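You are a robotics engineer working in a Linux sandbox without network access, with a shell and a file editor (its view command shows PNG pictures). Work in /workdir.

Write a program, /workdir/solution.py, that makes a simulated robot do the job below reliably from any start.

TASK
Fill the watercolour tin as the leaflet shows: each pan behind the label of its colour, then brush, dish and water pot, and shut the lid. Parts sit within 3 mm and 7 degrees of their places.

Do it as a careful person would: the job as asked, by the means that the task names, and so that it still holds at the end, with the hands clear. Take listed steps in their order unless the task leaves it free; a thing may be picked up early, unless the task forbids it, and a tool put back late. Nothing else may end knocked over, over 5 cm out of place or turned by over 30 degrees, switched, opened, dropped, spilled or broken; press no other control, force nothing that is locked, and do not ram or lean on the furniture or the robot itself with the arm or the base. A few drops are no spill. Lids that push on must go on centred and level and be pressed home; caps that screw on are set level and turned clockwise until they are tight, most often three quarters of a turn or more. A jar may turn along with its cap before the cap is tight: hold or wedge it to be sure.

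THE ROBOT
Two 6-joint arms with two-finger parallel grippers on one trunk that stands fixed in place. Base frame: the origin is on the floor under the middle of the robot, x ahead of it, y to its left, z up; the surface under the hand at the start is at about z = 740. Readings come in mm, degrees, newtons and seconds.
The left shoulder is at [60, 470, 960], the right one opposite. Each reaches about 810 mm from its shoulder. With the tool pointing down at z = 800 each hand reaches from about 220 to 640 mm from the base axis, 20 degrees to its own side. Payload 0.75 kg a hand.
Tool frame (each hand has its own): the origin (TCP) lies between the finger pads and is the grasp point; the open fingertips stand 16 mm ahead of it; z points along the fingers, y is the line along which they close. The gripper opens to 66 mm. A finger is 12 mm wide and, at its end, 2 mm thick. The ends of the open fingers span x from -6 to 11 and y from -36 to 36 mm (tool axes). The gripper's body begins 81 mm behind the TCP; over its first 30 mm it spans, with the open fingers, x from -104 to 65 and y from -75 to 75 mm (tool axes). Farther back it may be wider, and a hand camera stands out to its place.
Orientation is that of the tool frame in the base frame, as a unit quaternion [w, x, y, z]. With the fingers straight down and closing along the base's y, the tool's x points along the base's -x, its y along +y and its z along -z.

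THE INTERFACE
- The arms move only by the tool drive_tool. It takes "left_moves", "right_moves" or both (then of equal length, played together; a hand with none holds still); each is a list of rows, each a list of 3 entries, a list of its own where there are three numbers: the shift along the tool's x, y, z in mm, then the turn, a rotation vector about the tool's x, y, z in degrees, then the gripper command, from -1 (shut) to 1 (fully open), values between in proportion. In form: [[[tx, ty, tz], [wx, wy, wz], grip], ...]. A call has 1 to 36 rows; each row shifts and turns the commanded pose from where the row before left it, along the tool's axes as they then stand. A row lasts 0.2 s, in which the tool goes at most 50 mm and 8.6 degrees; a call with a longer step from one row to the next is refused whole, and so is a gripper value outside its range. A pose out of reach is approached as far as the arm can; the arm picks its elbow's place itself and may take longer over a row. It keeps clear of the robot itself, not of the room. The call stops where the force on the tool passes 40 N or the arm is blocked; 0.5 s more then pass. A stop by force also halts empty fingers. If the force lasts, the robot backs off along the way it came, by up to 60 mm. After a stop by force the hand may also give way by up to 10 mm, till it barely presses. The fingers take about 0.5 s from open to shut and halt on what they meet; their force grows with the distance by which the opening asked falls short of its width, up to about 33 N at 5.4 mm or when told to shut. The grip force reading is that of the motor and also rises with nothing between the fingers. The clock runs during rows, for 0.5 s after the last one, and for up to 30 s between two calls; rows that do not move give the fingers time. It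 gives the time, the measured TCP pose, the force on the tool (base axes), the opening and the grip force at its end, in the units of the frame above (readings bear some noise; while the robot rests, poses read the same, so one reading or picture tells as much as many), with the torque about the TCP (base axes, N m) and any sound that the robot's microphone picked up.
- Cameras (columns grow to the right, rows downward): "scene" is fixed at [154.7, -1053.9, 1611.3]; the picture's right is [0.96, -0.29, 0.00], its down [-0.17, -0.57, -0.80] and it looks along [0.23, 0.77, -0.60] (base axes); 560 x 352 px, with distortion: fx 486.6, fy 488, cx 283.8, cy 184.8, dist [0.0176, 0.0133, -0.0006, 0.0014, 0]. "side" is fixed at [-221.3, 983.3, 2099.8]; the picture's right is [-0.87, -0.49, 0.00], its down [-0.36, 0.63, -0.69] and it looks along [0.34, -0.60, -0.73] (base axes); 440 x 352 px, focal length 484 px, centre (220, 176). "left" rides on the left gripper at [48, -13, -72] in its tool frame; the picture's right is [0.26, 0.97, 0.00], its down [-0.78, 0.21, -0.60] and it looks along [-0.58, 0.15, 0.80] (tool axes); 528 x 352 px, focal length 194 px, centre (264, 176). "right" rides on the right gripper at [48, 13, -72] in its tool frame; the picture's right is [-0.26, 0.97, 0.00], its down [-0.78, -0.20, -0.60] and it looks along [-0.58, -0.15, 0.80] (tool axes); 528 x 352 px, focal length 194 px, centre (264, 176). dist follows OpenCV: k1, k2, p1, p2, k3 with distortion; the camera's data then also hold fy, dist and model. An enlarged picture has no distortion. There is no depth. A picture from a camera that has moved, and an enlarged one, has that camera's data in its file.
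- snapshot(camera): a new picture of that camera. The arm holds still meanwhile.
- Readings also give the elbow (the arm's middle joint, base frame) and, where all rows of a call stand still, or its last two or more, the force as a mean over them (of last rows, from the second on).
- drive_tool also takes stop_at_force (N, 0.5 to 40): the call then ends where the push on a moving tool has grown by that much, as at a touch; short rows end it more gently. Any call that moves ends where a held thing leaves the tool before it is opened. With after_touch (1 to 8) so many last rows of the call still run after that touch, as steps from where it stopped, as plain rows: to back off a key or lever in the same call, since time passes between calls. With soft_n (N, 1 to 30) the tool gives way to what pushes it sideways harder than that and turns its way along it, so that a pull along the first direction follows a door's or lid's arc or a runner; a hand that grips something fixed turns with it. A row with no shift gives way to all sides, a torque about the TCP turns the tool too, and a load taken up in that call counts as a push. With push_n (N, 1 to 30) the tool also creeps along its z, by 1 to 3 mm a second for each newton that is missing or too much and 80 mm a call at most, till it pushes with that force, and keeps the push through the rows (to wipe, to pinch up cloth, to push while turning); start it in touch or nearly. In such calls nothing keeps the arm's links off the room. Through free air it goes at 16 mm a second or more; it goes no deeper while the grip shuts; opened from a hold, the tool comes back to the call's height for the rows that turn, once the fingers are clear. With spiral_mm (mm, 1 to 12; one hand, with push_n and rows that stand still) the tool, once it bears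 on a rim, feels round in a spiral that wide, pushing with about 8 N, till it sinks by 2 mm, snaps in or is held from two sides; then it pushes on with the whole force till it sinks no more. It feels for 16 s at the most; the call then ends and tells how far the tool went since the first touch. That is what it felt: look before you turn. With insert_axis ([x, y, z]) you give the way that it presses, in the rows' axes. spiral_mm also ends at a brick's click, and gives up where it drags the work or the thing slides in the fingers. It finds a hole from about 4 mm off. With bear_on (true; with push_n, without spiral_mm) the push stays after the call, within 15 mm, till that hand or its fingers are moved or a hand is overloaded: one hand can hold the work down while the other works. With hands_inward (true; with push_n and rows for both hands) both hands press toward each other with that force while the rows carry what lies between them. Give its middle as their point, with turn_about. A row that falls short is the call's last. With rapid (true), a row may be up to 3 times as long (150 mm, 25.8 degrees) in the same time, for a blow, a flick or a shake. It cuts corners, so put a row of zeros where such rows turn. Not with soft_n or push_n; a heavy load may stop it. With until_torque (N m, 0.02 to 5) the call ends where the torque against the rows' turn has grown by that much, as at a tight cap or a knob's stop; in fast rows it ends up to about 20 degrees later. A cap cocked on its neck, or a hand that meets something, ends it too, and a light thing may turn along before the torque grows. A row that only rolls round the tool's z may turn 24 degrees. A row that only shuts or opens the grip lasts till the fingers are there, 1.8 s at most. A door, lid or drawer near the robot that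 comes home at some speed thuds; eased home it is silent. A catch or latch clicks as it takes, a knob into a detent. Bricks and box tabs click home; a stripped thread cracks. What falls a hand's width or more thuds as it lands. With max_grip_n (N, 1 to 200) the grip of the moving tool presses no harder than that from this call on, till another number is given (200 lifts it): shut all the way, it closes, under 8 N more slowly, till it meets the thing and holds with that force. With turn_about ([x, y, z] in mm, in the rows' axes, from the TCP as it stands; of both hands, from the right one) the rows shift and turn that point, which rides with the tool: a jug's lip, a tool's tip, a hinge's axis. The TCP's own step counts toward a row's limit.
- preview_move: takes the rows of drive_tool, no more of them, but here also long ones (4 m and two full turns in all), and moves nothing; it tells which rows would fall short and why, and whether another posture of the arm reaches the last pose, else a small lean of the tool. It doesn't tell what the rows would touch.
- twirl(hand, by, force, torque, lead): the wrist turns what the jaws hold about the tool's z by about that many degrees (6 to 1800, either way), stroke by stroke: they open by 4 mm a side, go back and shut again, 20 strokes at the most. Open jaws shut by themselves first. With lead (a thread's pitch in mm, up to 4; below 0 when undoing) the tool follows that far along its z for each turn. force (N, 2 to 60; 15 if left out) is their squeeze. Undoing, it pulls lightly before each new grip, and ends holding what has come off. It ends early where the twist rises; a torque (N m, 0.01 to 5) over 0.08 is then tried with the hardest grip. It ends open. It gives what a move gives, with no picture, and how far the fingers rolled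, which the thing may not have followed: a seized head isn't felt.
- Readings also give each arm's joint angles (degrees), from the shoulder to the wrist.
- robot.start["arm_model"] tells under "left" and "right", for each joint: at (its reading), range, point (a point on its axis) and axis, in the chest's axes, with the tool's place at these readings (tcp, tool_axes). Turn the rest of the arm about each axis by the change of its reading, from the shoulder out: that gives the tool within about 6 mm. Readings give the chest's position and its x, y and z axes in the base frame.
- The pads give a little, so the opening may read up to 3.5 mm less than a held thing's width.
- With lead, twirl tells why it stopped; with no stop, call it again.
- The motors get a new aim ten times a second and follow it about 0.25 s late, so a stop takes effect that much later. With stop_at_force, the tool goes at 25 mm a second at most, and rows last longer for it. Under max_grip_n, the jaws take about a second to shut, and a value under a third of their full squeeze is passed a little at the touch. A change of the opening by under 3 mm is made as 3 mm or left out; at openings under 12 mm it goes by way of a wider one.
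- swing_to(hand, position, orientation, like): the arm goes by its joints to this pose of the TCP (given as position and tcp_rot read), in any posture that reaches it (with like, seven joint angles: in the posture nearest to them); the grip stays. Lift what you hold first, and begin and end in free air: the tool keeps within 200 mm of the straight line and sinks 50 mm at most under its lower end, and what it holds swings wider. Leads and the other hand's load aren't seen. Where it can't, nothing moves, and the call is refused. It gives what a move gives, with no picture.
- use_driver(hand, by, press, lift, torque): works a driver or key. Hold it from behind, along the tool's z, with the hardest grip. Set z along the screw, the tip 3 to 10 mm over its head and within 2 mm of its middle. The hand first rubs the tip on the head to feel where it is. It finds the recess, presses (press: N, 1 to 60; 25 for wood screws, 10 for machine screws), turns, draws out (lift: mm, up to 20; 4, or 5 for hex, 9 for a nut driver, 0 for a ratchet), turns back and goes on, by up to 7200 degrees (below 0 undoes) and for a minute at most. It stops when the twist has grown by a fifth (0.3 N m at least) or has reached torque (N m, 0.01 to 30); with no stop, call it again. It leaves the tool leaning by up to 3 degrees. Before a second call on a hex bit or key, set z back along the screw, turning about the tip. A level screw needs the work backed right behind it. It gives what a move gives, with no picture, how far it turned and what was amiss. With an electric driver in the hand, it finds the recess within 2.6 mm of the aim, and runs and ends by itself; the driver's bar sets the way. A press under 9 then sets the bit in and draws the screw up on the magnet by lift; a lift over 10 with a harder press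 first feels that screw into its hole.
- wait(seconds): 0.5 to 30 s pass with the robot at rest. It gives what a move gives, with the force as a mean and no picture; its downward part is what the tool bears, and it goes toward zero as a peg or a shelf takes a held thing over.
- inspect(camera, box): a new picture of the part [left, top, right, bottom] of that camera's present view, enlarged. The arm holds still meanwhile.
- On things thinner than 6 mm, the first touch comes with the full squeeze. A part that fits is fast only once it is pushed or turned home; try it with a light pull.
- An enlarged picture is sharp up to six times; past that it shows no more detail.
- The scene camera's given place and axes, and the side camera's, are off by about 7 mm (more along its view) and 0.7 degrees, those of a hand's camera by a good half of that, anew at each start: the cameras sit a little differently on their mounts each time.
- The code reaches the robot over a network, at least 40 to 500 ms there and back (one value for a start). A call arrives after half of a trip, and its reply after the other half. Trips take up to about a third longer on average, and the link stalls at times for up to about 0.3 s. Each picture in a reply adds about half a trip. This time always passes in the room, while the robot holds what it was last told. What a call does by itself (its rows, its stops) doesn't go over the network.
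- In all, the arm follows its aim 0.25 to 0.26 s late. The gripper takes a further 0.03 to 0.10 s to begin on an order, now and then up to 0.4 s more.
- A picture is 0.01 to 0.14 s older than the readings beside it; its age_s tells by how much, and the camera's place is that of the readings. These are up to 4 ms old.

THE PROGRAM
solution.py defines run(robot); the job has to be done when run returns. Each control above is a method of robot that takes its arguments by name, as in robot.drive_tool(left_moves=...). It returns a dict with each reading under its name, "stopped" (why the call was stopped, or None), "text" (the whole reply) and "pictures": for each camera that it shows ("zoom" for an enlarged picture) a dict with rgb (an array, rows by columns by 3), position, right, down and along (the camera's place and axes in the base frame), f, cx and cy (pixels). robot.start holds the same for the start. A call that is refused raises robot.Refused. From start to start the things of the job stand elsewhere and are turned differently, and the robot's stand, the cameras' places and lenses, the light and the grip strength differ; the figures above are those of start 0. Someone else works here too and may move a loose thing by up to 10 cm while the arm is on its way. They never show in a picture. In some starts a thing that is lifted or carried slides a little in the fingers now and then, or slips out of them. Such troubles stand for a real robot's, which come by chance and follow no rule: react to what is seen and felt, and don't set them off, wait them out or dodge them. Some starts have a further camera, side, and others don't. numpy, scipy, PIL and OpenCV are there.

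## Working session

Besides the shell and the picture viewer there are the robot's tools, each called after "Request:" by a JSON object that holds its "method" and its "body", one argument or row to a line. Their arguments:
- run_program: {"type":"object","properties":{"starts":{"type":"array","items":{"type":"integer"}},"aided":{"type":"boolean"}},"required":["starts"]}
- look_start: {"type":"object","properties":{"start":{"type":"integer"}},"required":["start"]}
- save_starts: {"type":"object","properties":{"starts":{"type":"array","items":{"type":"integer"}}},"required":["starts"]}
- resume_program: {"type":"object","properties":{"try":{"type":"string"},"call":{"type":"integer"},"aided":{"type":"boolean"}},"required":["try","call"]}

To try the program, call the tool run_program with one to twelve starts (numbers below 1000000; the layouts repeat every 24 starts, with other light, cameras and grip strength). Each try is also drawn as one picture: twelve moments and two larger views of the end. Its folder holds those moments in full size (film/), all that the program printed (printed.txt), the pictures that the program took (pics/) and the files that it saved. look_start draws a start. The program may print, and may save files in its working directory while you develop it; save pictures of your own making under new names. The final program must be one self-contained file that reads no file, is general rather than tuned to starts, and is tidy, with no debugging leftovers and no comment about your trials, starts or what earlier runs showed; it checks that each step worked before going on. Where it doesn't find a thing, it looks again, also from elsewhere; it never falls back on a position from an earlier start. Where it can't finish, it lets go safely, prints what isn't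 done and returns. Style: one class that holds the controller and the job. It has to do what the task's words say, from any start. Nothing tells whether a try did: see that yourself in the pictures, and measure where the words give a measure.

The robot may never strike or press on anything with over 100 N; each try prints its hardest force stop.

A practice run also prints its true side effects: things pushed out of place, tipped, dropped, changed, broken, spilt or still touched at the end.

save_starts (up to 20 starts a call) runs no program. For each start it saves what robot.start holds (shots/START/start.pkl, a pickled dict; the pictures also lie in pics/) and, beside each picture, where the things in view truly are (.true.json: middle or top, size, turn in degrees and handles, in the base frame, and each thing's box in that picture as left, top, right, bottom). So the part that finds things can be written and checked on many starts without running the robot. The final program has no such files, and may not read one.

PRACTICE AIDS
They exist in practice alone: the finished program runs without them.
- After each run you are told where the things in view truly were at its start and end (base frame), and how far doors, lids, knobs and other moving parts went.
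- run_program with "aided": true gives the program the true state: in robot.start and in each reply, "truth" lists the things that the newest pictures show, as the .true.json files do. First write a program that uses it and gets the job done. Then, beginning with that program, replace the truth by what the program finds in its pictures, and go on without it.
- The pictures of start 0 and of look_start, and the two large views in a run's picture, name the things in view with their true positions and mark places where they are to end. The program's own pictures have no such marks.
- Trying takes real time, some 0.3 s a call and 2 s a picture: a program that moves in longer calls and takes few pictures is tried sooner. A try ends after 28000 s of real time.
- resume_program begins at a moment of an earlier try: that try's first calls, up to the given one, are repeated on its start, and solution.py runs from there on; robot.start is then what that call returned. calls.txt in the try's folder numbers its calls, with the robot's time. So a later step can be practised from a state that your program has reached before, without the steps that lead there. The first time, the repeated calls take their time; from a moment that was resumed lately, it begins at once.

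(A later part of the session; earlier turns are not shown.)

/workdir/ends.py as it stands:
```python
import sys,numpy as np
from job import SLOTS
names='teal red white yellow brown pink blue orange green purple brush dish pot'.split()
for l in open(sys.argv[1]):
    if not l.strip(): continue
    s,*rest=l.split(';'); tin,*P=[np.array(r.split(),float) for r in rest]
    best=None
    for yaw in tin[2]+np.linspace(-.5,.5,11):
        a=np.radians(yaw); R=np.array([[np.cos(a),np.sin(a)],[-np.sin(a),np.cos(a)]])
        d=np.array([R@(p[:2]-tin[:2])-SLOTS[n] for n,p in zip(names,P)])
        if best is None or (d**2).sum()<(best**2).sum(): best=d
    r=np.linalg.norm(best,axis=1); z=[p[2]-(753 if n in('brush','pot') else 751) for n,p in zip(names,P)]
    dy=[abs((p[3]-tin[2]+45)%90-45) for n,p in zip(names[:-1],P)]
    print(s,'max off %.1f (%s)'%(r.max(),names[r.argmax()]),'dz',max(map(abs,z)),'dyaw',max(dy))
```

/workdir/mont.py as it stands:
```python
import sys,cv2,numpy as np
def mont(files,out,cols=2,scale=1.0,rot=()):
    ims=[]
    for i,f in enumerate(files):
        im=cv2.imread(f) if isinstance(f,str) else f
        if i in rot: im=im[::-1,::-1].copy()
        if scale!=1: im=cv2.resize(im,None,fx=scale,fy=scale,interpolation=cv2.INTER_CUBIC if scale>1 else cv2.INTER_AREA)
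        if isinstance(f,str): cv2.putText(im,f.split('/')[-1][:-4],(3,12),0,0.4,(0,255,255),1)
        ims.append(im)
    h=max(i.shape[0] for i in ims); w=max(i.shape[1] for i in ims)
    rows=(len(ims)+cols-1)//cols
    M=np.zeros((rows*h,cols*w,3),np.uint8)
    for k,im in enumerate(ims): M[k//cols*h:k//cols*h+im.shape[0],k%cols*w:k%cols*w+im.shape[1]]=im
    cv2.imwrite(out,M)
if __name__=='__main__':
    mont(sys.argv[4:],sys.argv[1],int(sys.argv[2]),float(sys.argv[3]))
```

View /workdir/pics/m.png

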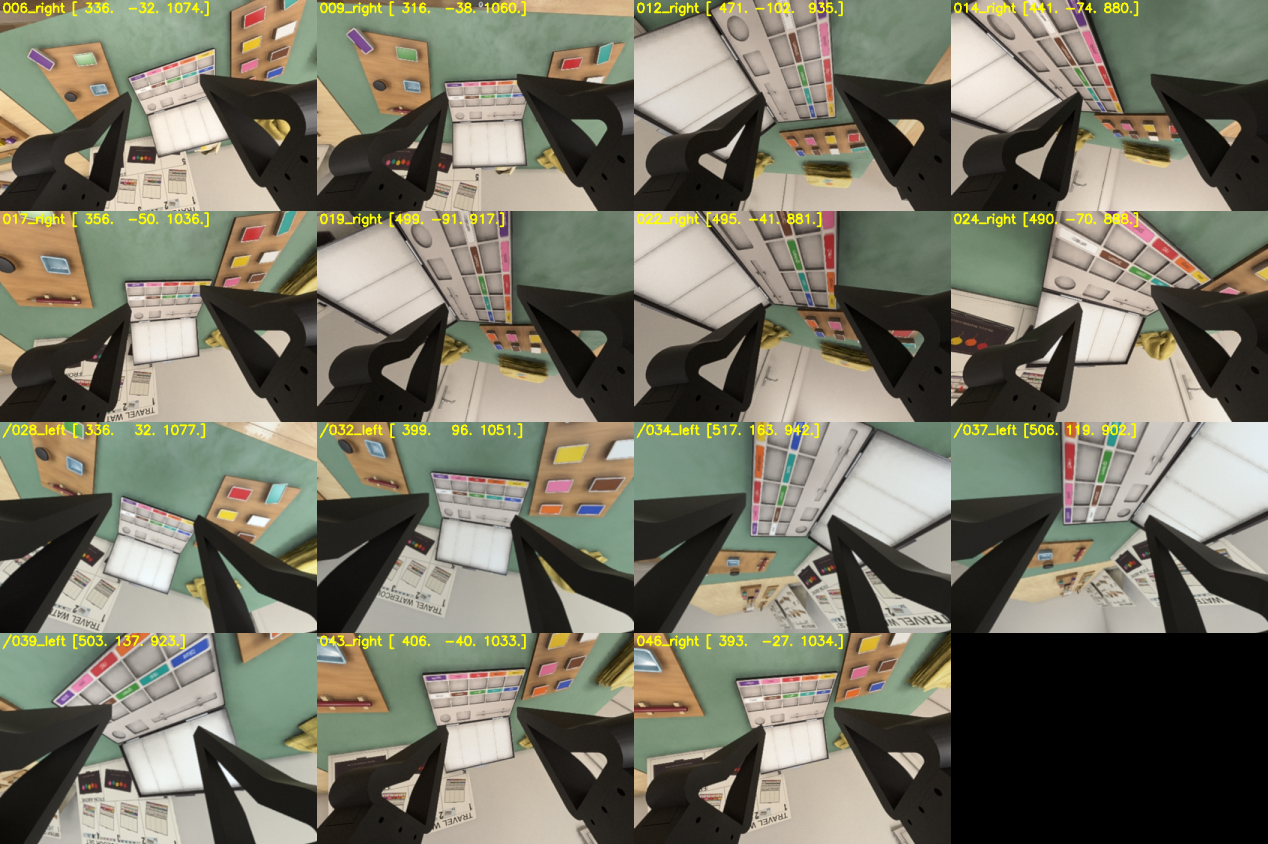

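Request:
{"method": "run_program", "body": {
  "starts": [416,417,418,419,420,421,422,423,424,425,426,431]
}}

```text
start 416: the program ran to its end; ended at 950 s after 569 calls; force stops 0; side effects: none; picture: runs/066_start416/film.png
truly, at the start (base frame, mm): watercolour tin middle [446.0, -154.0, 747.0], turned -84.0 degrees; teal refill pan middle [329.0, 164.0, 756.0], turned -85.0 degrees; red refill pan middle [337.0, 80.0, 756.0], turned -85.0 degrees; white refill pan middle [391.0, 170.0, 756.0], turned -85.0 degrees; yellow refill pan middle [399.0, 86.0, 756.0], turned -85.0 degrees; brown refill pan middle [456.0, 190.0, 756.0], turned 27.0 degrees; pink refill pan middle [461.0, 92.0, 756.0], turned -85.0 degrees; blue refill pan middle [514.0, 182.0, 756.0], turned -85.0 degrees; orange refill pan middle [522.0, 98.0, 756.0], turned -85.0 degrees; green refill pan middle [330.0, -382.0, 756.0], turned -85.0 degrees; purple refill pan middle [338.0, -465.0, 756.0], turned -85.0 degrees; travel brush middle [519.0, -401.0, 760.0], turned 6.0 degrees; small blue dish middle [435.0, -387.0, 756.0], turned 141.0 degrees; little water pot middle [438.0, -468.0, 758.0], turned 139.0 degrees; brush board middle [427.0, -415.0, 749.0], turned -85.0 degrees; watercolour tin lid middle [591.0, -138.0, 802.0], turned to 135.0 degrees (shut 0.0, open 135.0)
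truly, at the end (base frame, mm): watercolour tin middle [447.0, -153.0, 747.0], turned -84.0 degrees; teal refill pan middle [440.0, -103.0, 751.0], turned -84.0 degrees; red refill pan middle [401.0, -157.0, 751.0], turned -84.0 degrees; white refill pan middle [456.0, -254.0, 751.0], turned -84.0 degrees; yellow refill pan middle [390.0, -57.0, 751.0], turned -84.0 degrees; brown refill pan middle [451.0, -203.0, 751.0], turned -84.0 degrees; pink refill pan middle [406.0, -208.0, 751.0], turned -83.0 degrees; blue refill pan middle [435.0, -52.0, 751.0], turned -84.0 degrees; orange refill pan middle [396.0, -108.0, 751.0], turned -83.0 degrees; green refill pan middle [446.0, -153.0, 751.0], turned -84.0 degrees; purple refill pan middle [412.0, -259.0, 751.0], turned 96.0 degrees; travel brush middle [492.0, -87.0, 753.0], turned 6.0 degrees; small blue dish middle [503.0, -189.0, 751.0], turned -83.0 degrees; little water pot middle [510.0, -245.0, 753.0], turned 146.0 degrees; folded yellow t-shirt middle [431.0, 411.0, 792.0], turned -90.0 degrees; folded yellow t-shirt middle [437.0, 405.0, 771.0], turned -89.0 degrees
truly, parts that move: watercolour tin lid turns from 0 (shut) to 135 (open) degrees: 135 at the start, -0 to 135 on the way, -0 at the end
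Done.

start 417: the program ran to its end; ended at 769 s after 524 calls; force stops 0; side effects: none; picture: runs/066_start417/film.png
truly, at the start (base frame, mm): watercolour tin middle [416.0, -57.0, 747.0], turned -94.0 degrees; teal refill pan middle [371.0, 243.0, 756.0], turned -80.0 degrees; red refill pan middle [387.0, 160.0, 756.0], turned -80.0 degrees; white refill pan middle [432.0, 254.0, 756.0], turned -80.0 degrees; yellow refill pan middle [443.0, 187.0, 756.0], turned 122.0 degrees; brown refill pan middle [493.0, 265.0, 756.0], turned -80.0 degrees; pink refill pan middle [509.0, 183.0, 756.0], turned -80.0 degrees; blue refill pan middle [554.0, 276.0, 756.0], turned -80.0 degrees; orange refill pan middle [569.0, 194.0, 756.0], turned -80.0 degrees; green refill pan middle [379.0, -289.0, 756.0], turned -86.0 degrees; purple refill pan middle [385.0, -373.0, 756.0], turned -86.0 degrees; travel brush middle [567.0, -313.0, 760.0], turned 5.0 degrees; small blue dish middle [461.0, -263.0, 756.0], turned -57.0 degrees; little water pot middle [485.0, -367.0, 758.0], turned 144.0 degrees; pan board middle [470.0, 218.0, 744.0], turned -80.0 degrees; watercolour tin lid middle [561.0, -66.0, 802.0], turned to 135.0 degrees (shut 0.0, open 135.0)
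truly, at the end (base frame, mm): watercolour tin middle [417.0, -58.0, 747.0], turned -93.0 degrees; teal refill pan middle [419.0, -8.0, 751.0], turned -93.0 degrees; red refill pan middle [370.0, -56.0, 751.0], turned -93.0 degrees; white refill pan middle [409.0, -160.0, 751.0], turned -93.0 degrees; yellow refill pan middle [376.0, 46.0, 751.0], turned 87.0 degrees; brown refill pan middle [413.0, -109.0, 751.0], turned -93.0 degrees; pink refill pan middle [368.0, -106.0, 751.0], turned -93.0 degrees; blue refill pan middle [421.0, 43.0, 751.0], turned -93.0 degrees; orange refill pan middle [374.0, -5.0, 751.0], turned -93.0 degrees; green refill pan middle [416.0, -58.0, 751.0], turned -93.0 degrees; purple refill pan middle [365.0, -157.0, 751.0], turned -93.0 degrees; travel brush middle [473.0, -3.0, 753.0], turned -3.0 degrees; small blue dish middle [467.0, -103.0, 751.0], turned 87.0 degrees; little water pot middle [463.0, -160.0, 753.0], turned 142.0 degrees; folded yellow t-shirt middle [431.0, 511.0, 792.0], turned -90.0 degrees; folded yellow t-shirt middle [437.0, 505.0, 771.0], turned -89.0 degrees
truly, parts that move: watercolour tin lid turns from 0 (shut) to 135 (open) degrees: 135 at the start, -0 to 135 on the way, -0 at the end
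Done.

start 418: the program ran to its end; ended at 903 s after 571 calls; force stops 0; side effects: none; picture: runs/066_start418/film.png
truly, at the start (base frame, mm): watercolour tin middle [507.0, -8.0, 747.0], turned -86.0 degrees; teal refill pan middle [383.0, 297.0, 756.0], turned -89.0 degrees; red refill pan middle [384.0, 213.0, 756.0], turned -89.0 degrees; white refill pan middle [445.0, 298.0, 756.0], turned -89.0 degrees; yellow refill pan middle [436.0, 214.0, 756.0], turned -58.0 degrees; brown refill pan middle [507.0, 299.0, 756.0], turned -89.0 degrees; pink refill pan middle [508.0, 215.0, 756.0], turned -89.0 degrees; blue refill pan middle [569.0, 300.0, 756.0], turned -89.0 degrees; orange refill pan middle [570.0, 216.0, 756.0], turned -89.0 degrees; green refill pan middle [375.0, -213.0, 756.0], turned -93.0 degrees; purple refill pan middle [370.0, -297.0, 756.0], turned -93.0 degrees; travel brush middle [559.0, -261.0, 760.0], turned -2.0 degrees; small blue dish middle [456.0, -201.0, 756.0], turned -135.0 degrees; little water pot middle [458.0, -303.0, 758.0], turned -93.0 degrees; pan board middle [476.0, 257.0, 744.0], turned -89.0 degrees; brush board middle [466.0, -261.0, 749.0], turned -93.0 degrees
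truly, at the end (base frame, mm): watercolour tin middle [508.0, -7.0, 747.0], turned -86.0 degrees; teal refill pan middle [503.0, 43.0, 751.0], turned -86.0 degrees; red refill pan middle [462.0, -11.0, 751.0], turned -86.0 degrees; white refill pan middle [514.0, -108.0, 751.0], turned -86.0 degrees; yellow refill pan middle [454.0, 90.0, 751.0], turned -85.0 degrees; brown refill pan middle [510.0, -57.0, 751.0], turned -86.0 degrees; pink refill pan middle [465.0, -61.0, 751.0], turned -86.0 degrees; blue refill pan middle [499.0, 94.0, 751.0], turned -86.0 degrees; orange refill pan middle [458.0, 40.0, 751.0], turned -86.0 degrees; green refill pan middle [507.0, -7.0, 751.0], turned -86.0 degrees; purple refill pan middle [469.0, -111.0, 751.0], turned -86.0 degrees; travel brush middle [555.0, 57.0, 753.0], turned 4.0 degrees; small blue dish middle [563.0, -45.0, 751.0], turned -86.0 degrees; little water pot middle [566.0, -103.0, 753.0], turned -112.0 degrees; folded yellow t-shirt middle [481.0, 561.0, 792.0], turned -90.0 degrees; folded yellow t-shirt middle [490.0, 559.0, 750.0], turned -91.0 degrees
truly, parts that move: watercolour tin lid turns from 0 (shut) to 135 (open) degrees: 135 at the start, -0 to 135 on the way, -0 at the end
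yellow: it is not where it was
Done.

start 419: the program ran to its end; ended at 883 s after 548 calls; force stops 0; side effects: none; picture: runs/066_start419/film.png
truly, at the start (base frame, mm): watercolour tin middle [412.0, -51.0, 747.0], turned -83.0 degrees; teal refill pan middle [355.0, 267.0, 756.0], turned 52.0 degrees; red refill pan middle [363.0, 198.0, 756.0], turned -95.0 degrees; white refill pan middle [433.0, 276.0, 756.0], turned -95.0 degrees; yellow refill pan middle [425.0, 192.0, 756.0], turned -95.0 degrees; brown refill pan middle [494.0, 270.0, 756.0], turned -95.0 degrees; pink refill pan middle [476.0, 174.0, 756.0], turned 84.0 degrees; blue refill pan middle [556.0, 264.0, 756.0], turned -95.0 degrees; orange refill pan middle [566.0, 168.0, 756.0], turned -63.0 degrees; green refill pan middle [334.0, -280.0, 756.0], turned -85.0 degrees; purple refill pan middle [342.0, -363.0, 756.0], turned -85.0 degrees; travel brush middle [523.0, -299.0, 760.0], turned 6.0 degrees; small blue dish middle [422.0, -272.0, 756.0], turned -85.0 degrees; little water pot middle [442.0, -366.0, 758.0], turned -108.0 degrees; brush board middle [431.0, -313.0, 749.0], turned -85.0 degrees; watercolour tin lid middle [557.0, -33.0, 802.0], turned to 135.0 degrees (shut 0.0, open 135.0)
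truly, at the end (base frame, mm): watercolour tin middle [415.0, -53.0, 747.0], turned -83.0 degrees; teal refill pan middle [407.0, -3.0, 751.0], turned -83.0 degrees; red refill pan middle [369.0, -59.0, 751.0], turned -83.0 degrees; white refill pan middle [427.0, -153.0, 751.0], turned -83.0 degrees; yellow refill pan middle [356.0, 42.0, 751.0], turned -83.0 degrees; brown refill pan middle [420.0, -103.0, 751.0], turned -84.0 degrees; pink refill pan middle [375.0, -109.0, 751.0], turned 98.0 degrees; blue refill pan middle [401.0, 47.0, 751.0], turned -83.0 degrees; orange refill pan middle [363.0, -9.0, 751.0], turned -83.0 degrees; green refill pan middle [413.0, -53.0, 751.0], turned -82.0 degrees; purple refill pan middle [382.0, -159.0, 751.0], turned -83.0 degrees; travel brush middle [459.0, 13.0, 753.0], turned 7.0 degrees; small blue dish middle [472.0, -88.0, 751.0], turned 97.0 degrees; little water pot middle [480.0, -144.0, 753.0], turned -130.0 degrees; folded yellow t-shirt middle [431.0, 511.0, 792.0], turned -90.0 degrees; folded yellow t-shirt middle [437.0, 505.0, 771.0], turned -89.0 degrees
truly, parts that move: watercolour tin lid turns from 0 (shut) to 135 (open) degrees: 135 at the start, -0 to 135 on the way, -0 at the end
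Done.

start 420: the program ran to its end; ended at 811 s after 532 calls; force stops 0; side effects: none; picture: runs/066_start420/film.png
truly, at the start (base frame, mm): watercolour tin middle [460.0, 55.0, 747.0], turned -114.0 degrees; teal refill pan middle [395.0, 365.0, 756.0], turned -93.0 degrees; red refill pan middle [395.0, 288.0, 756.0], turned 33.0 degrees; white refill pan middle [457.0, 361.0, 756.0], turned -93.0 degrees; yellow refill pan middle [452.0, 277.0, 756.0], turned -93.0 degrees; brown refill pan middle [519.0, 358.0, 756.0], turned -93.0 degrees; pink refill pan middle [514.0, 274.0, 756.0], turned -93.0 degrees; blue refill pan middle [574.0, 336.0, 756.0], turned 122.0 degrees; orange refill pan middle [576.0, 270.0, 756.0], turned -93.0 degrees; green refill pan middle [454.0, -146.0, 756.0], turned -46.0 degrees; purple refill pan middle [424.0, -248.0, 756.0], turned -101.0 degrees; travel brush middle [616.0, -238.0, 760.0], turned -10.0 degrees; small blue dish middle [527.0, -183.0, 756.0], turned -101.0 degrees; little water pot middle [522.0, -250.0, 758.0], turned 64.0 degrees; pan board middle [486.0, 317.0, 744.0], turned -93.0 degrees; folded yellow t-shirt middle [481.0, 611.0, 792.0], turned -90.0 degrees
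truly, at the end (base frame, mm): watercolour tin middle [462.0, 58.0, 747.0], turned -114.0 degrees; teal refill pan middle [482.0, 104.0, 751.0], turned -114.0 degrees; red refill pan middle [421.0, 77.0, 751.0], turned -114.0 degrees; white refill pan middle [419.0, -34.0, 751.0], turned -114.0 degrees; yellow refill pan middle [462.0, 170.0, 751.0], turned 66.0 degrees; brown refill pan middle [441.0, 12.0, 751.0], turned -114.0 degrees; pink refill pan middle [399.0, 31.0, 751.0], turned -114.0 degrees; blue refill pan middle [504.0, 151.0, 751.0], turned -114.0 degrees; orange refill pan middle [441.0, 123.0, 751.0], turned -114.0 degrees; green refill pan middle [462.0, 58.0, 751.0], turned 66.0 degrees; purple refill pan middle [378.0, -16.0, 751.0], turned -114.0 degrees; travel brush middle [534.0, 91.0, 753.0], turned -24.0 degrees; small blue dish middle [492.0, -2.0, 751.0], turned -115.0 degrees; little water pot middle [469.0, -54.0, 753.0], turned 10.0 degrees; folded yellow t-shirt middle [481.0, 611.0, 792.0], turned -90.0 degrees; teal letter peg middle [507.0, -567.0, 762.0], turned -90.0 degrees
truly, parts that move: watercolour tin lid turns from 0 (shut) to 135 (open) degrees: 135 at the start, -0 to 135 on the way, -0 at the end
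green: it is not where it was
Done.

start 421: the program ran to its end; ended at 1001 s after 625 calls; force stops 0; side effects: none; picture: runs/066_start421/film.png
truly, at the start (base frame, mm): watercolour tin middle [465.0, -99.0, 747.0], turned -113.0 degrees; teal refill pan middle [338.0, 205.0, 756.0], turned -91.0 degrees; red refill pan middle [336.0, 121.0, 756.0], turned -91.0 degrees; white refill pan middle [401.0, 220.0, 756.0], turned -153.0 degrees; yellow refill pan middle [388.0, 124.0, 756.0], turned -12.0 degrees; brown refill pan middle [462.0, 202.0, 756.0], turned -91.0 degrees; pink refill pan middle [460.0, 118.0, 756.0], turned -91.0 degrees; blue refill pan middle [524.0, 200.0, 756.0], turned -91.0 degrees; orange refill pan middle [522.0, 116.0, 756.0], turned -91.0 degrees; green refill pan middle [337.0, -319.0, 756.0], turned -94.0 degrees; purple refill pan middle [312.0, -408.0, 756.0], turned 161.0 degrees; travel brush middle [520.0, -368.0, 760.0], turned -3.0 degrees; small blue dish middle [408.0, -342.0, 756.0], turned 79.0 degrees; little water pot middle [419.0, -409.0, 758.0], turned -94.0 degrees; brush board middle [427.0, -367.0, 749.0], turned -94.0 degrees; watercolour tin lid middle [599.0, -156.0, 802.0], turned to 135.0 degrees (shut 0.0, open 135.0)
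truly, at the end (base frame, mm): watercolour tin middle [468.0, -96.0, 747.0], turned -114.0 degrees; teal refill pan middle [487.0, -49.0, 751.0], turned -114.0 degrees; red refill pan middle [427.0, -78.0, 751.0], turned -114.0 degrees; white refill pan middle [427.0, -189.0, 751.0], turned 66.0 degrees; yellow refill pan middle [467.0, 16.0, 751.0], turned -113.0 degrees; brown refill pan middle [447.0, -142.0, 751.0], turned -114.0 degrees; pink refill pan middle [406.0, -124.0, 751.0], turned -114.0 degrees; blue refill pan middle [508.0, -3.0, 751.0], turned -113.0 degrees; orange refill pan middle [446.0, -31.0, 751.0], turned -113.0 degrees; green refill pan middle [467.0, -95.0, 751.0], turned -114.0 degrees; purple refill pan middle [386.0, -171.0, 751.0], turned -114.0 degrees; travel brush middle [540.0, -62.0, 753.0], turned -24.0 degrees; small blue dish middle [499.0, -155.0, 751.0], turned -114.0 degrees; little water pot middle [477.0, -208.0, 753.0], turned -118.0 degrees; folded yellow t-shirt middle [431.0, 461.0, 792.0], turned -90.0 degrees; folded yellow t-shirt middle [437.0, 455.0, 771.0], turned -89.0 degrees
truly, parts that move: watercolour tin lid turns from 0 (shut) to 135 (open) degrees: 135 at the start, -0 to 135 on the way, -0 at the end
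Done.

start 422: the program ran to its end; ended at 958 s after 562 calls; force stops 0; side effects: none; picture: runs/066_start422/film.png
truly, at the start (base frame, mm): watercolour tin middle [480.0, -6.0, 747.0], turned -79.0 degrees; teal refill pan middle [360.0, 302.0, 756.0], turned -88.0 degrees; red refill pan middle [363.0, 218.0, 756.0], turned -88.0 degrees; white refill pan middle [422.0, 304.0, 756.0], turned -88.0 degrees; yellow refill pan middle [425.0, 220.0, 756.0], turned -88.0 degrees; brown refill pan middle [484.0, 306.0, 756.0], turned -88.0 degrees; pink refill pan middle [487.0, 222.0, 756.0], turned -88.0 degrees; blue refill pan middle [554.0, 321.0, 756.0], turned -34.0 degrees; orange refill pan middle [548.0, 224.0, 756.0], turned -88.0 degrees; green refill pan middle [367.0, -211.0, 756.0], turned -110.0 degrees; purple refill pan middle [355.0, -307.0, 756.0], turned -87.0 degrees; travel brush middle [539.0, -251.0, 760.0], turned 4.0 degrees; small blue dish middle [439.0, -219.0, 756.0], turned -87.0 degrees; little water pot middle [443.0, -303.0, 758.0], turned -87.0 degrees; pan board middle [454.0, 263.0, 744.0], turned -88.0 degrees; watercolour tin lid middle [623.0, 23.0, 802.0], turned to 135.0 degrees (shut 0.0, open 135.0)
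truly, at the end (base frame, mm): watercolour tin middle [483.0, -6.0, 747.0], turned -78.0 degrees; teal refill pan middle [472.0, 43.0, 751.0], turned -78.0 degrees; red refill pan middle [438.0, -16.0, 751.0], turned -79.0 degrees; white refill pan middle [502.0, -105.0, 751.0], turned -79.0 degrees; yellow refill pan middle [417.0, 84.0, 751.0], turned -78.0 degrees; brown refill pan middle [492.0, -56.0, 751.0], turned -78.0 degrees; pink refill pan middle [448.0, -65.0, 751.0], turned -79.0 degrees; blue refill pan middle [461.0, 93.0, 751.0], turned -78.0 degrees; orange refill pan middle [427.0, 34.0, 751.0], turned -78.0 degrees; green refill pan middle [482.0, -6.0, 751.0], turned -78.0 degrees; purple refill pan middle [458.0, -114.0, 751.0], turned -78.0 degrees; travel brush middle [522.0, 63.0, 753.0], turned -169.0 degrees; small blue dish middle [542.0, -36.0, 751.0], turned -78.0 degrees; little water pot middle [554.0, -92.0, 753.0], turned -106.0 degrees; folded yellow t-shirt middle [431.0, 561.0, 792.0], turned -90.0 degrees; folded yellow t-shirt middle [437.0, 555.0, 771.0], turned -89.0 degrees
truly, parts that move: watercolour tin lid turns from 0 (shut) to 135 (open) degrees: 135 at the start, -0 to 135 on the way, -0 at the end
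brown: it is not where it was
Done.

start 423: the program ran to its end; ended at 847 s after 511 calls; force stops 0; side effects: none; picture: runs/066_start423/film.png
truly, at the start (base frame, mm): watercolour tin middle [403.0, 54.0, 747.0], turned -110.0 degrees; teal refill pan middle [310.0, 360.0, 756.0], turned 21.0 degrees; red refill pan middle [324.0, 276.0, 756.0], turned -93.0 degrees; white refill pan middle [390.0, 357.0, 756.0], turned -93.0 degrees; yellow refill pan middle [386.0, 274.0, 756.0], turned -93.0 degrees; brown refill pan middle [452.0, 355.0, 756.0], turned -93.0 degrees; pink refill pan middle [448.0, 271.0, 756.0], turned -93.0 degrees; blue refill pan middle [510.0, 338.0, 756.0], turned 171.0 degrees; orange refill pan middle [510.0, 268.0, 756.0], turned -93.0 degrees; green refill pan middle [313.0, -185.0, 756.0], turned -89.0 degrees; purple refill pan middle [324.0, -281.0, 756.0], turned 179.0 degrees; travel brush middle [499.0, -220.0, 760.0], turned 2.0 degrees; small blue dish middle [398.0, -204.0, 756.0], turned 145.0 degrees; little water pot middle [415.0, -280.0, 758.0], turned -91.0 degrees; pan board middle [419.0, 314.0, 744.0], turned -93.0 degrees; watercolour tin lid middle [540.0, 5.0, 802.0], turned to 135.0 degrees (shut 0.0, open 135.0)
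truly, at the end (base frame, mm): watercolour tin middle [404.0, 53.0, 747.0], turned -110.0 degrees; teal refill pan middle [420.0, 101.0, 751.0], turned -110.0 degrees; red refill pan middle [360.0, 69.0, 751.0], turned -110.0 degrees; white refill pan middle [368.0, -43.0, 751.0], turned -110.0 degrees; yellow refill pan middle [394.0, 164.0, 751.0], turned -110.0 degrees; brown refill pan middle [385.0, 6.0, 751.0], turned -110.0 degrees; pink refill pan middle [343.0, 20.0, 751.0], turned -110.0 degrees; blue refill pan middle [437.0, 149.0, 751.0], turned -110.0 degrees; orange refill pan middle [377.0, 117.0, 751.0], turned -110.0 degrees; green refill pan middle [402.0, 54.0, 751.0], turned -110.0 degrees; purple refill pan middle [326.0, -27.0, 751.0], turned -110.0 degrees; travel brush middle [473.0, 91.0, 753.0], turned 160.0 degrees; small blue dish middle [439.0, -5.0, 751.0], turned -110.0 degrees; little water pot middle [419.0, -58.0, 753.0], turned -141.0 degrees; folded yellow t-shirt middle [381.0, 611.0, 792.0], turned -90.0 degrees; teal letter peg middle [407.0, -567.0, 762.0], turned -90.0 degrees
truly, parts that move: watercolour tin lid turns from 0 (shut) to 135 (open) degrees: 135 at the start, -0 to 135 on the way, -0 at the end
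Done.

start 424: the program ran to its end; ended at 876 s after 557 calls; force stops 0; side effects: none; picture: runs/066_start424/film.png
truly, at the start (base frame, mm): watercolour tin middle [489.0, 6.0, 747.0], turned -74.0 degrees; teal refill pan middle [314.0, 312.0, 756.0], turned -81.0 degrees; red refill pan middle [313.0, 240.0, 756.0], turned -45.0 degrees; white refill pan middle [375.0, 322.0, 756.0], turned -81.0 degrees; yellow refill pan middle [388.0, 239.0, 756.0], turned -81.0 degrees; brown refill pan middle [436.0, 332.0, 756.0], turned -81.0 degrees; pink refill pan middle [450.0, 249.0, 756.0], turned -81.0 degrees; blue refill pan middle [511.0, 357.0, 756.0], turned 136.0 degrees; orange refill pan middle [525.0, 249.0, 756.0], turned 81.0 degrees; green refill pan middle [372.0, -219.0, 756.0], turned -91.0 degrees; purple refill pan middle [369.0, -291.0, 756.0], turned 121.0 degrees; travel brush middle [558.0, -260.0, 760.0], turned 0.0 degrees; small blue dish middle [460.0, -221.0, 756.0], turned -91.0 degrees; little water pot middle [458.0, -305.0, 758.0], turned -91.0 degrees; brush board middle [464.0, -263.0, 749.0], turned -91.0 degrees; pan board middle [412.0, 285.0, 744.0], turned -81.0 degrees
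truly, at the end (base frame, mm): watercolour tin middle [456.0, 1.0, 747.0], turned -75.0 degrees; teal refill pan middle [441.0, 50.0, 751.0], turned -75.0 degrees; red refill pan middle [411.0, -11.0, 751.0], turned -75.0 degrees; white refill pan middle [481.0, -97.0, 751.0], turned -75.0 degrees; yellow refill pan middle [385.0, 87.0, 751.0], turned -74.0 degrees; brown refill pan middle [468.0, -48.0, 751.0], turned -75.0 degrees; pink refill pan middle [425.0, -60.0, 751.0], turned -75.0 degrees; blue refill pan middle [428.0, 99.0, 751.0], turned 106.0 degrees; orange refill pan middle [398.0, 38.0, 751.0], turned 105.0 degrees; green refill pan middle [455.0, 2.0, 751.0], turned -75.0 degrees; purple refill pan middle [438.0, -108.0, 751.0], turned 105.0 degrees; travel brush middle [490.0, 73.0, 753.0], turned 15.0 degrees; small blue dish middle [518.0, -25.0, 751.0], turned -75.0 degrees; little water pot middle [533.0, -80.0, 753.0], turned -106.0 degrees; folded yellow t-shirt middle [431.0, 561.0, 792.0], turned -90.0 degrees; folded yellow t-shirt middle [437.0, 555.0, 771.0], turned -89.0 degrees
truly, parts that move: watercolour tin lid turns from 0 (shut) to 135 (open) degrees: 135 at the start, -0 to 135 on the way, -0 at the end
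brush: it is not where it was
Done.

start 425: the program ran to its end; ended at 901 s after 571 calls; force stops 0; side effects: none; picture: runs/066_start425/film.png
truly, at the start (base frame, mm): watercolour tin middle [460.0, -65.0, 747.0], turned -83.0 degrees; teal refill pan middle [368.0, 291.0, 756.0], turned -100.0 degrees; red refill pan middle [382.0, 192.0, 756.0], turned -88.0 degrees; white refill pan middle [441.0, 279.0, 756.0], turned -88.0 degrees; yellow refill pan middle [444.0, 195.0, 756.0], turned -88.0 degrees; brown refill pan middle [494.0, 291.0, 756.0], turned -47.0 degrees; pink refill pan middle [506.0, 197.0, 756.0], turned -88.0 degrees; blue refill pan middle [565.0, 284.0, 756.0], turned -88.0 degrees; orange refill pan middle [568.0, 200.0, 756.0], turned -88.0 degrees; green refill pan middle [365.0, -279.0, 756.0], turned -93.0 degrees; purple refill pan middle [361.0, -363.0, 756.0], turned -93.0 degrees; travel brush middle [549.0, -326.0, 760.0], turned -2.0 degrees; small blue dish middle [453.0, -284.0, 756.0], turned -93.0 degrees; little water pot middle [449.0, -368.0, 758.0], turned -93.0 degrees; brush board middle [456.0, -326.0, 749.0], turned -93.0 degrees; watercolour tin lid middle [605.0, -46.0, 802.0], turned to 135.0 degrees (shut 0.0, open 135.0)
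truly, at the end (base frame, mm): watercolour tin middle [464.0, -68.0, 747.0], turned -82.0 degrees; teal refill pan middle [456.0, -18.0, 751.0], turned -82.0 degrees; red refill pan middle [418.0, -74.0, 751.0], turned -82.0 degrees; white refill pan middle [476.0, -169.0, 751.0], turned -83.0 degrees; yellow refill pan middle [404.0, 26.0, 751.0], turned -82.0 degrees; brown refill pan middle [470.0, -118.0, 751.0], turned -82.0 degrees; pink refill pan middle [425.0, -124.0, 751.0], turned -82.0 degrees; blue refill pan middle [448.0, 32.0, 751.0], turned -82.0 degrees; orange refill pan middle [411.0, -24.0, 751.0], turned -82.0 degrees; green refill pan middle [462.0, -68.0, 751.0], turned -82.0 degrees; purple refill pan middle [432.0, -175.0, 751.0], turned -82.0 degrees; travel brush middle [507.0, -1.0, 753.0], turned 8.0 degrees; small blue dish middle [521.0, -103.0, 751.0], turned -82.0 degrees; little water pot middle [530.0, -159.0, 753.0], turned -85.0 degrees; folded yellow t-shirt middle [431.0, 511.0, 792.0], turned -90.0 degrees; folded yellow t-shirt middle [437.0, 505.0, 771.0], turned -89.0 degrees
truly, parts that move: watercolour tin lid turns from 0 (shut) to 135 (open) degrees: 135 at the start, -0 to 135 on the way, -0 at the end
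Done.

start 426: the program ran to its end; ended at 791 s after 550 calls; force stops 0; side effects: none; picture: runs/066_start426/film.png
truly, at the start (base frame, mm): watercolour tin middle [448.0, 58.0, 747.0], turned -91.0 degrees; teal refill pan middle [338.0, 350.0, 756.0], turned -82.0 degrees; red refill pan middle [349.0, 267.0, 756.0], turned -82.0 degrees; white refill pan middle [399.0, 359.0, 756.0], turned -82.0 degrees; yellow refill pan middle [410.0, 275.0, 756.0], turned -82.0 degrees; brown refill pan middle [461.0, 367.0, 756.0], turned -82.0 degrees; pink refill pan middle [472.0, 283.0, 756.0], turned -82.0 degrees; blue refill pan middle [515.0, 357.0, 756.0], turned -7.0 degrees; orange refill pan middle [533.0, 292.0, 756.0], turned -82.0 degrees; green refill pan middle [314.0, -160.0, 756.0], turned -94.0 degrees; purple refill pan middle [308.0, -244.0, 756.0], turned -94.0 degrees; travel brush middle [497.0, -211.0, 760.0], turned -3.0 degrees; small blue dish middle [420.0, -182.0, 756.0], turned 176.0 degrees; little water pot middle [395.0, -250.0, 758.0], turned -94.0 degrees; pan board middle [435.0, 321.0, 744.0], turned -82.0 degrees; watercolour tin lid middle [594.0, 55.0, 802.0], turned to 135.0 degrees (shut 0.0, open 135.0)
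truly, at the end (base frame, mm): watercolour tin middle [451.0, 55.0, 747.0], turned -91.0 degrees; teal refill pan middle [450.0, 106.0, 751.0], turned -91.0 degrees; red refill pan middle [405.0, 55.0, 751.0], turned -91.0 degrees; white refill pan middle [448.0, -46.0, 751.0], turned -91.0 degrees; yellow refill pan middle [406.0, 158.0, 751.0], turned -90.0 degrees; brown refill pan middle [449.0, 4.0, 751.0], turned -91.0 degrees; pink refill pan middle [404.0, 5.0, 751.0], turned -91.0 degrees; blue refill pan middle [451.0, 156.0, 751.0], turned -91.0 degrees; orange refill pan middle [406.0, 106.0, 751.0], turned -91.0 degrees; green refill pan middle [450.0, 55.0, 751.0], turned -91.0 degrees; purple refill pan middle [403.0, -45.0, 751.0], turned -91.0 degrees; travel brush middle [504.0, 115.0, 753.0], turned 0.0 degrees; small blue dish middle [502.0, 12.0, 751.0], turned -91.0 degrees; little water pot middle [502.0, -44.0, 753.0], turned -123.0 degrees; folded yellow t-shirt middle [381.0, 611.0, 792.0], turned -90.0 degrees; teal letter peg middle [407.0, -567.0, 762.0], turned -90.0 degrees
truly, parts that move: watercolour tin lid turns from 0 (shut) to 135 (open) degrees: 135 at the start, -0 to 135 on the way, -0 at the end
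Done.

start 431: the program ran to its end; ended at 941 s after 530 calls; force stops 0; side effects: none; picture: runs/066_start431/film.png
truly, at the start (base frame, mm): watercolour tin middle [378.0, -113.0, 747.0], turned -86.0 degrees; teal refill pan middle [333.0, 186.0, 756.0], turned -62.0 degrees; red refill pan middle [355.0, 122.0, 756.0], turned -78.0 degrees; white refill pan middle [404.0, 204.0, 756.0], turned -73.0 degrees; yellow refill pan middle [416.0, 135.0, 756.0], turned -78.0 degrees; brown refill pan middle [459.0, 230.0, 756.0], turned -78.0 degrees; pink refill pan middle [477.0, 147.0, 756.0], turned -78.0 degrees; blue refill pan middle [520.0, 242.0, 756.0], turned -78.0 degrees; orange refill pan middle [528.0, 140.0, 756.0], turned -104.0 degrees; green refill pan middle [289.0, -322.0, 756.0], turned -98.0 degrees; purple refill pan middle [278.0, -406.0, 756.0], turned -98.0 degrees; travel brush middle [468.0, -383.0, 760.0], turned -7.0 degrees; small blue dish middle [376.0, -334.0, 756.0], turned -98.0 degrees; little water pot middle [365.0, -417.0, 758.0], turned -98.0 degrees; pan board middle [438.0, 182.0, 744.0], turned -78.0 degrees; watercolour tin lid middle [523.0, -102.0, 802.0], turned to 135.0 degrees (shut 0.0, open 135.0)
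truly, at the end (base frame, mm): watercolour tin middle [378.0, -113.0, 747.0], turned -86.0 degrees; teal refill pan middle [372.0, -62.0, 751.0], turned -86.0 degrees; red refill pan middle [332.0, -117.0, 751.0], turned -86.0 degrees; white refill pan middle [384.0, -214.0, 751.0], turned -86.0 degrees; yellow refill pan middle [324.0, -15.0, 751.0], turned -85.0 degrees; brown refill pan middle [380.0, -164.0, 751.0], turned -85.0 degrees; pink refill pan middle [335.0, -168.0, 751.0], turned -86.0 degrees; blue refill pan middle [368.0, -12.0, 751.0], turned -86.0 degrees; orange refill pan middle [328.0, -66.0, 751.0], turned -86.0 degrees; green refill pan middle [377.0, -113.0, 751.0], turned -86.0 degrees; purple refill pan middle [340.0, -218.0, 751.0], turned -86.0 degrees; travel brush middle [425.0, -50.0, 753.0], turned 4.0 degrees; small blue dish middle [432.0, -150.0, 751.0], turned 94.0 degrees; little water pot middle [438.0, -208.0, 753.0], turned -93.0 degrees; folded yellow t-shirt middle [381.0, 461.0, 792.0], turned -90.0 degrees; folded yellow t-shirt middle [387.0, 455.0, 771.0], turned -89.0 degrees
truly, parts that move: watercolour tin lid turns from 0 (shut) to 135 (open) degrees: 135 at the start, -0 to 135 on the way, -0 at the end
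Done.
```

```bash
cd /workdir; cat > /tmp/e066.txt <<'E'
416;447 -153 -84;440 -103 751 -84;401 -157 751 -84;456 -254 751 -84;390 -57 751 -84;451 -203 751 -84;406 -208 751 -83;435 -52 751 -84;396 -108 751 -83;446 -153 751 -84;412 -259 751 96;492 -87 753 6;503 -189 751 -83;510 -245 753 146
417;417 -58 -93;419 -8 751 -93;370 -56 751 -93;409 -160 751 -93;376 46 751 87;413 -109 751 -93;368 -106 751 -93;421 43 751 -93;374 -5 751 -93;416 -58 751 -93;365 -157 751 -93;473 -3 753 -3;467 -103 751 87;463 -160 753 142
418;508 -7 -86;503 43 751 -86;462 -11 751 -86;514 -108 751 -86;454 90 751 -85;510 -57 751 -86;465 -61 751 -86;499 94 751 -86;458 40 751 -86;507 -7 751 -86;469 -111 751 -86;555 57 753 4;563 -45 751 -86;566 -103 753 -112
419;415 -53 -83;407 -3 751 -83;369 -59 751 -83;427 -153 751 -83;356 42 751 -83;420 -103 751 -84;375 -109 751 98;401 47 751 -83;363 -9 751 -83;413 -53 751 -82;382 -159 751 -83;459 13 753 7;472 -88 751 97;480 -144 753 -130
420;462 58 -114;482 104 751 -114;421 77 751 -114;419 -34 751 -114;462 170 751 66;441 12 751 -114;399 31 751 -114;504 151 751 -114;441 123 751 -114;462 58 751 66;378 -16 751 -114;534 91 753 -24;492 -2 751 -115;469 -54 753 10
421;468 -96 -114;487 -49 751 -114;427 -78 751 -114;427 -189 751 66;467 16 751 -113;447 -142 751 -114;406 -124 751 -114;508 -3 751 -113;446 -31 751 -113;467 -95 751 -114;386 -171 751 -114;540 -62 753 -24;499 -155 751 -114;477 -208 753 -118
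422;483 -6 -78;472 43 751 -78;438 -16 751 -79;502 -105 751 -79;417 84 751 -78;492 -56 751 -78;448 -65 751 -79;461 93 751 -78;427 34 751 -78;482 -6 751 -78;458 -114 751 -78;522 63 753 -169;542 -36 751 -78;554 -92 753 -106
423;404 53 -110;420 101 751 -110;360 69 751 -110;368 -43 751 -110;394 164 751 -110;385 6 751 -110;343 20 751 -110;437 149 751 -110;377 117 751 -110;402 54 751 -110;326 -27 751 -110;473 91 753 160;439 -5 751 -110;419 -58 753 -141
424;456 1 -75;441 50 751 -75;411 -11 751 -75;481 -97 751 -75;385 87 751 -74;468 -48 751 -75;425 -60 751 -75;428 99 751 106;398 38 751 105;455 2 751 -75;438 -108 751 105;490 73 753 15;518 -25 751 -75;533 -80 753 -106
425;464 -68 -82;456 -18 751 -82;418 -74 751 -82;476 -169 751 -83;404 26 751 -82;470 -118 751 -82;425 -124 751 -82;448 32 751 -82;411 -24 751 -82;462 -68 751 -82;432 -175 751 -82;507 -1 753 8;521 -103 751 -82;530 -159 753 -85
426;451 55 -91;450 106 751 -91;405 55 751 -91;448 -46 751 -91;406 158 751 -90;449 4 751 -91;404 5 751 -91;451 156 751 -91;406 106 751 -91;450 55 751 -91;403 -45 751 -91;504 115 753 0;502 12 751 -91;502 -44 753 -123
431;378 -113 -86;372 -62 751 -86;332 -117 751 -86;384 -214 751 -86;324 -15 751 -85;380 -164 751 -85;335 -168 751 -86;368 -12 751 -86;328 -66 751 -86;377 -113 751 -86;340 -218 751 -86;425 -50 753 4;432 -150 751 94;438 -208 753 -93
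E
python3 ends.py /tmp/e066.txt
python3 - <<'E'
import cv2,glob
from mont import mont
ims=[]
for s in (422,423,424):
    F=[f for f in sorted(glob.glob(f'runs/066_start{s}/pics/*.png')) if 'zoom' not in f][-3]
    im=cv2.imread(F); cv2.putText(im,F[9:],(4,20),0,.6,(0,255,255),2); ims.append(im)
for s in (422,423,424):
    F=sorted(glob.glob(f'runs/066_start{s}/pics/*.png'))[-1]
    im=cv2.imread(F); cv2.putText(im,F[9:],(4,20),0,.6,(0,255,255),2); ims.append(im)
mont(ims,'pics/m.png',3,1)
E
diff job.py solution.py && cmp solution.py runs/066_start431/solution.py && echo identical
```

```text
416 max off 1.3 (pot) dz 0.0 dyaw 1.0
417 max off 2.2 (brush) dz 0.0 dyaw 0.0
418 max off 1.3 (pot) dz 0.0 dyaw 1.0
419 max off 1.4 (white) dz 0.0 dyaw 1.0
420 max off 1.8 (green) dz 0.0 dyaw 1.0
421 max off 2.0 (red) dz 0.0 dyaw 1.0
422 max off 1.2 (purple) dz 0.0 dyaw 1.0
423 max off 1.0 (brush) dz 0.0 dyaw 0.0
424 max off 1.7 (green) dz 0.0 dyaw 1.0
425 max off 1.0 (brown) dz 0.0 dyaw 1.0
426 max off 1.2 (orange) dz 0.0 dyaw 1.0
431 max off 1.3 (dish) dz 0.0 dyaw 1.0
identical
```

View /workdir/pics/m.png

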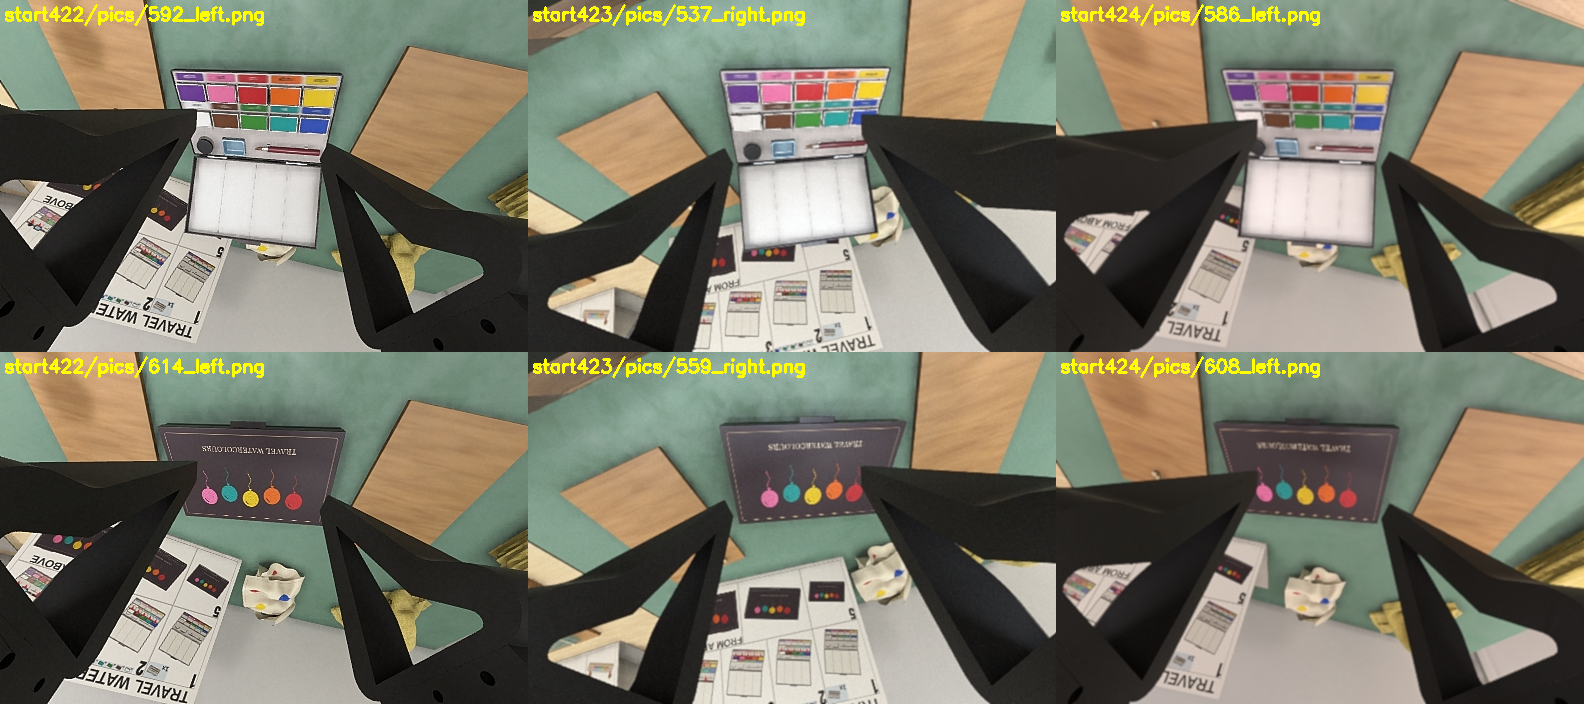

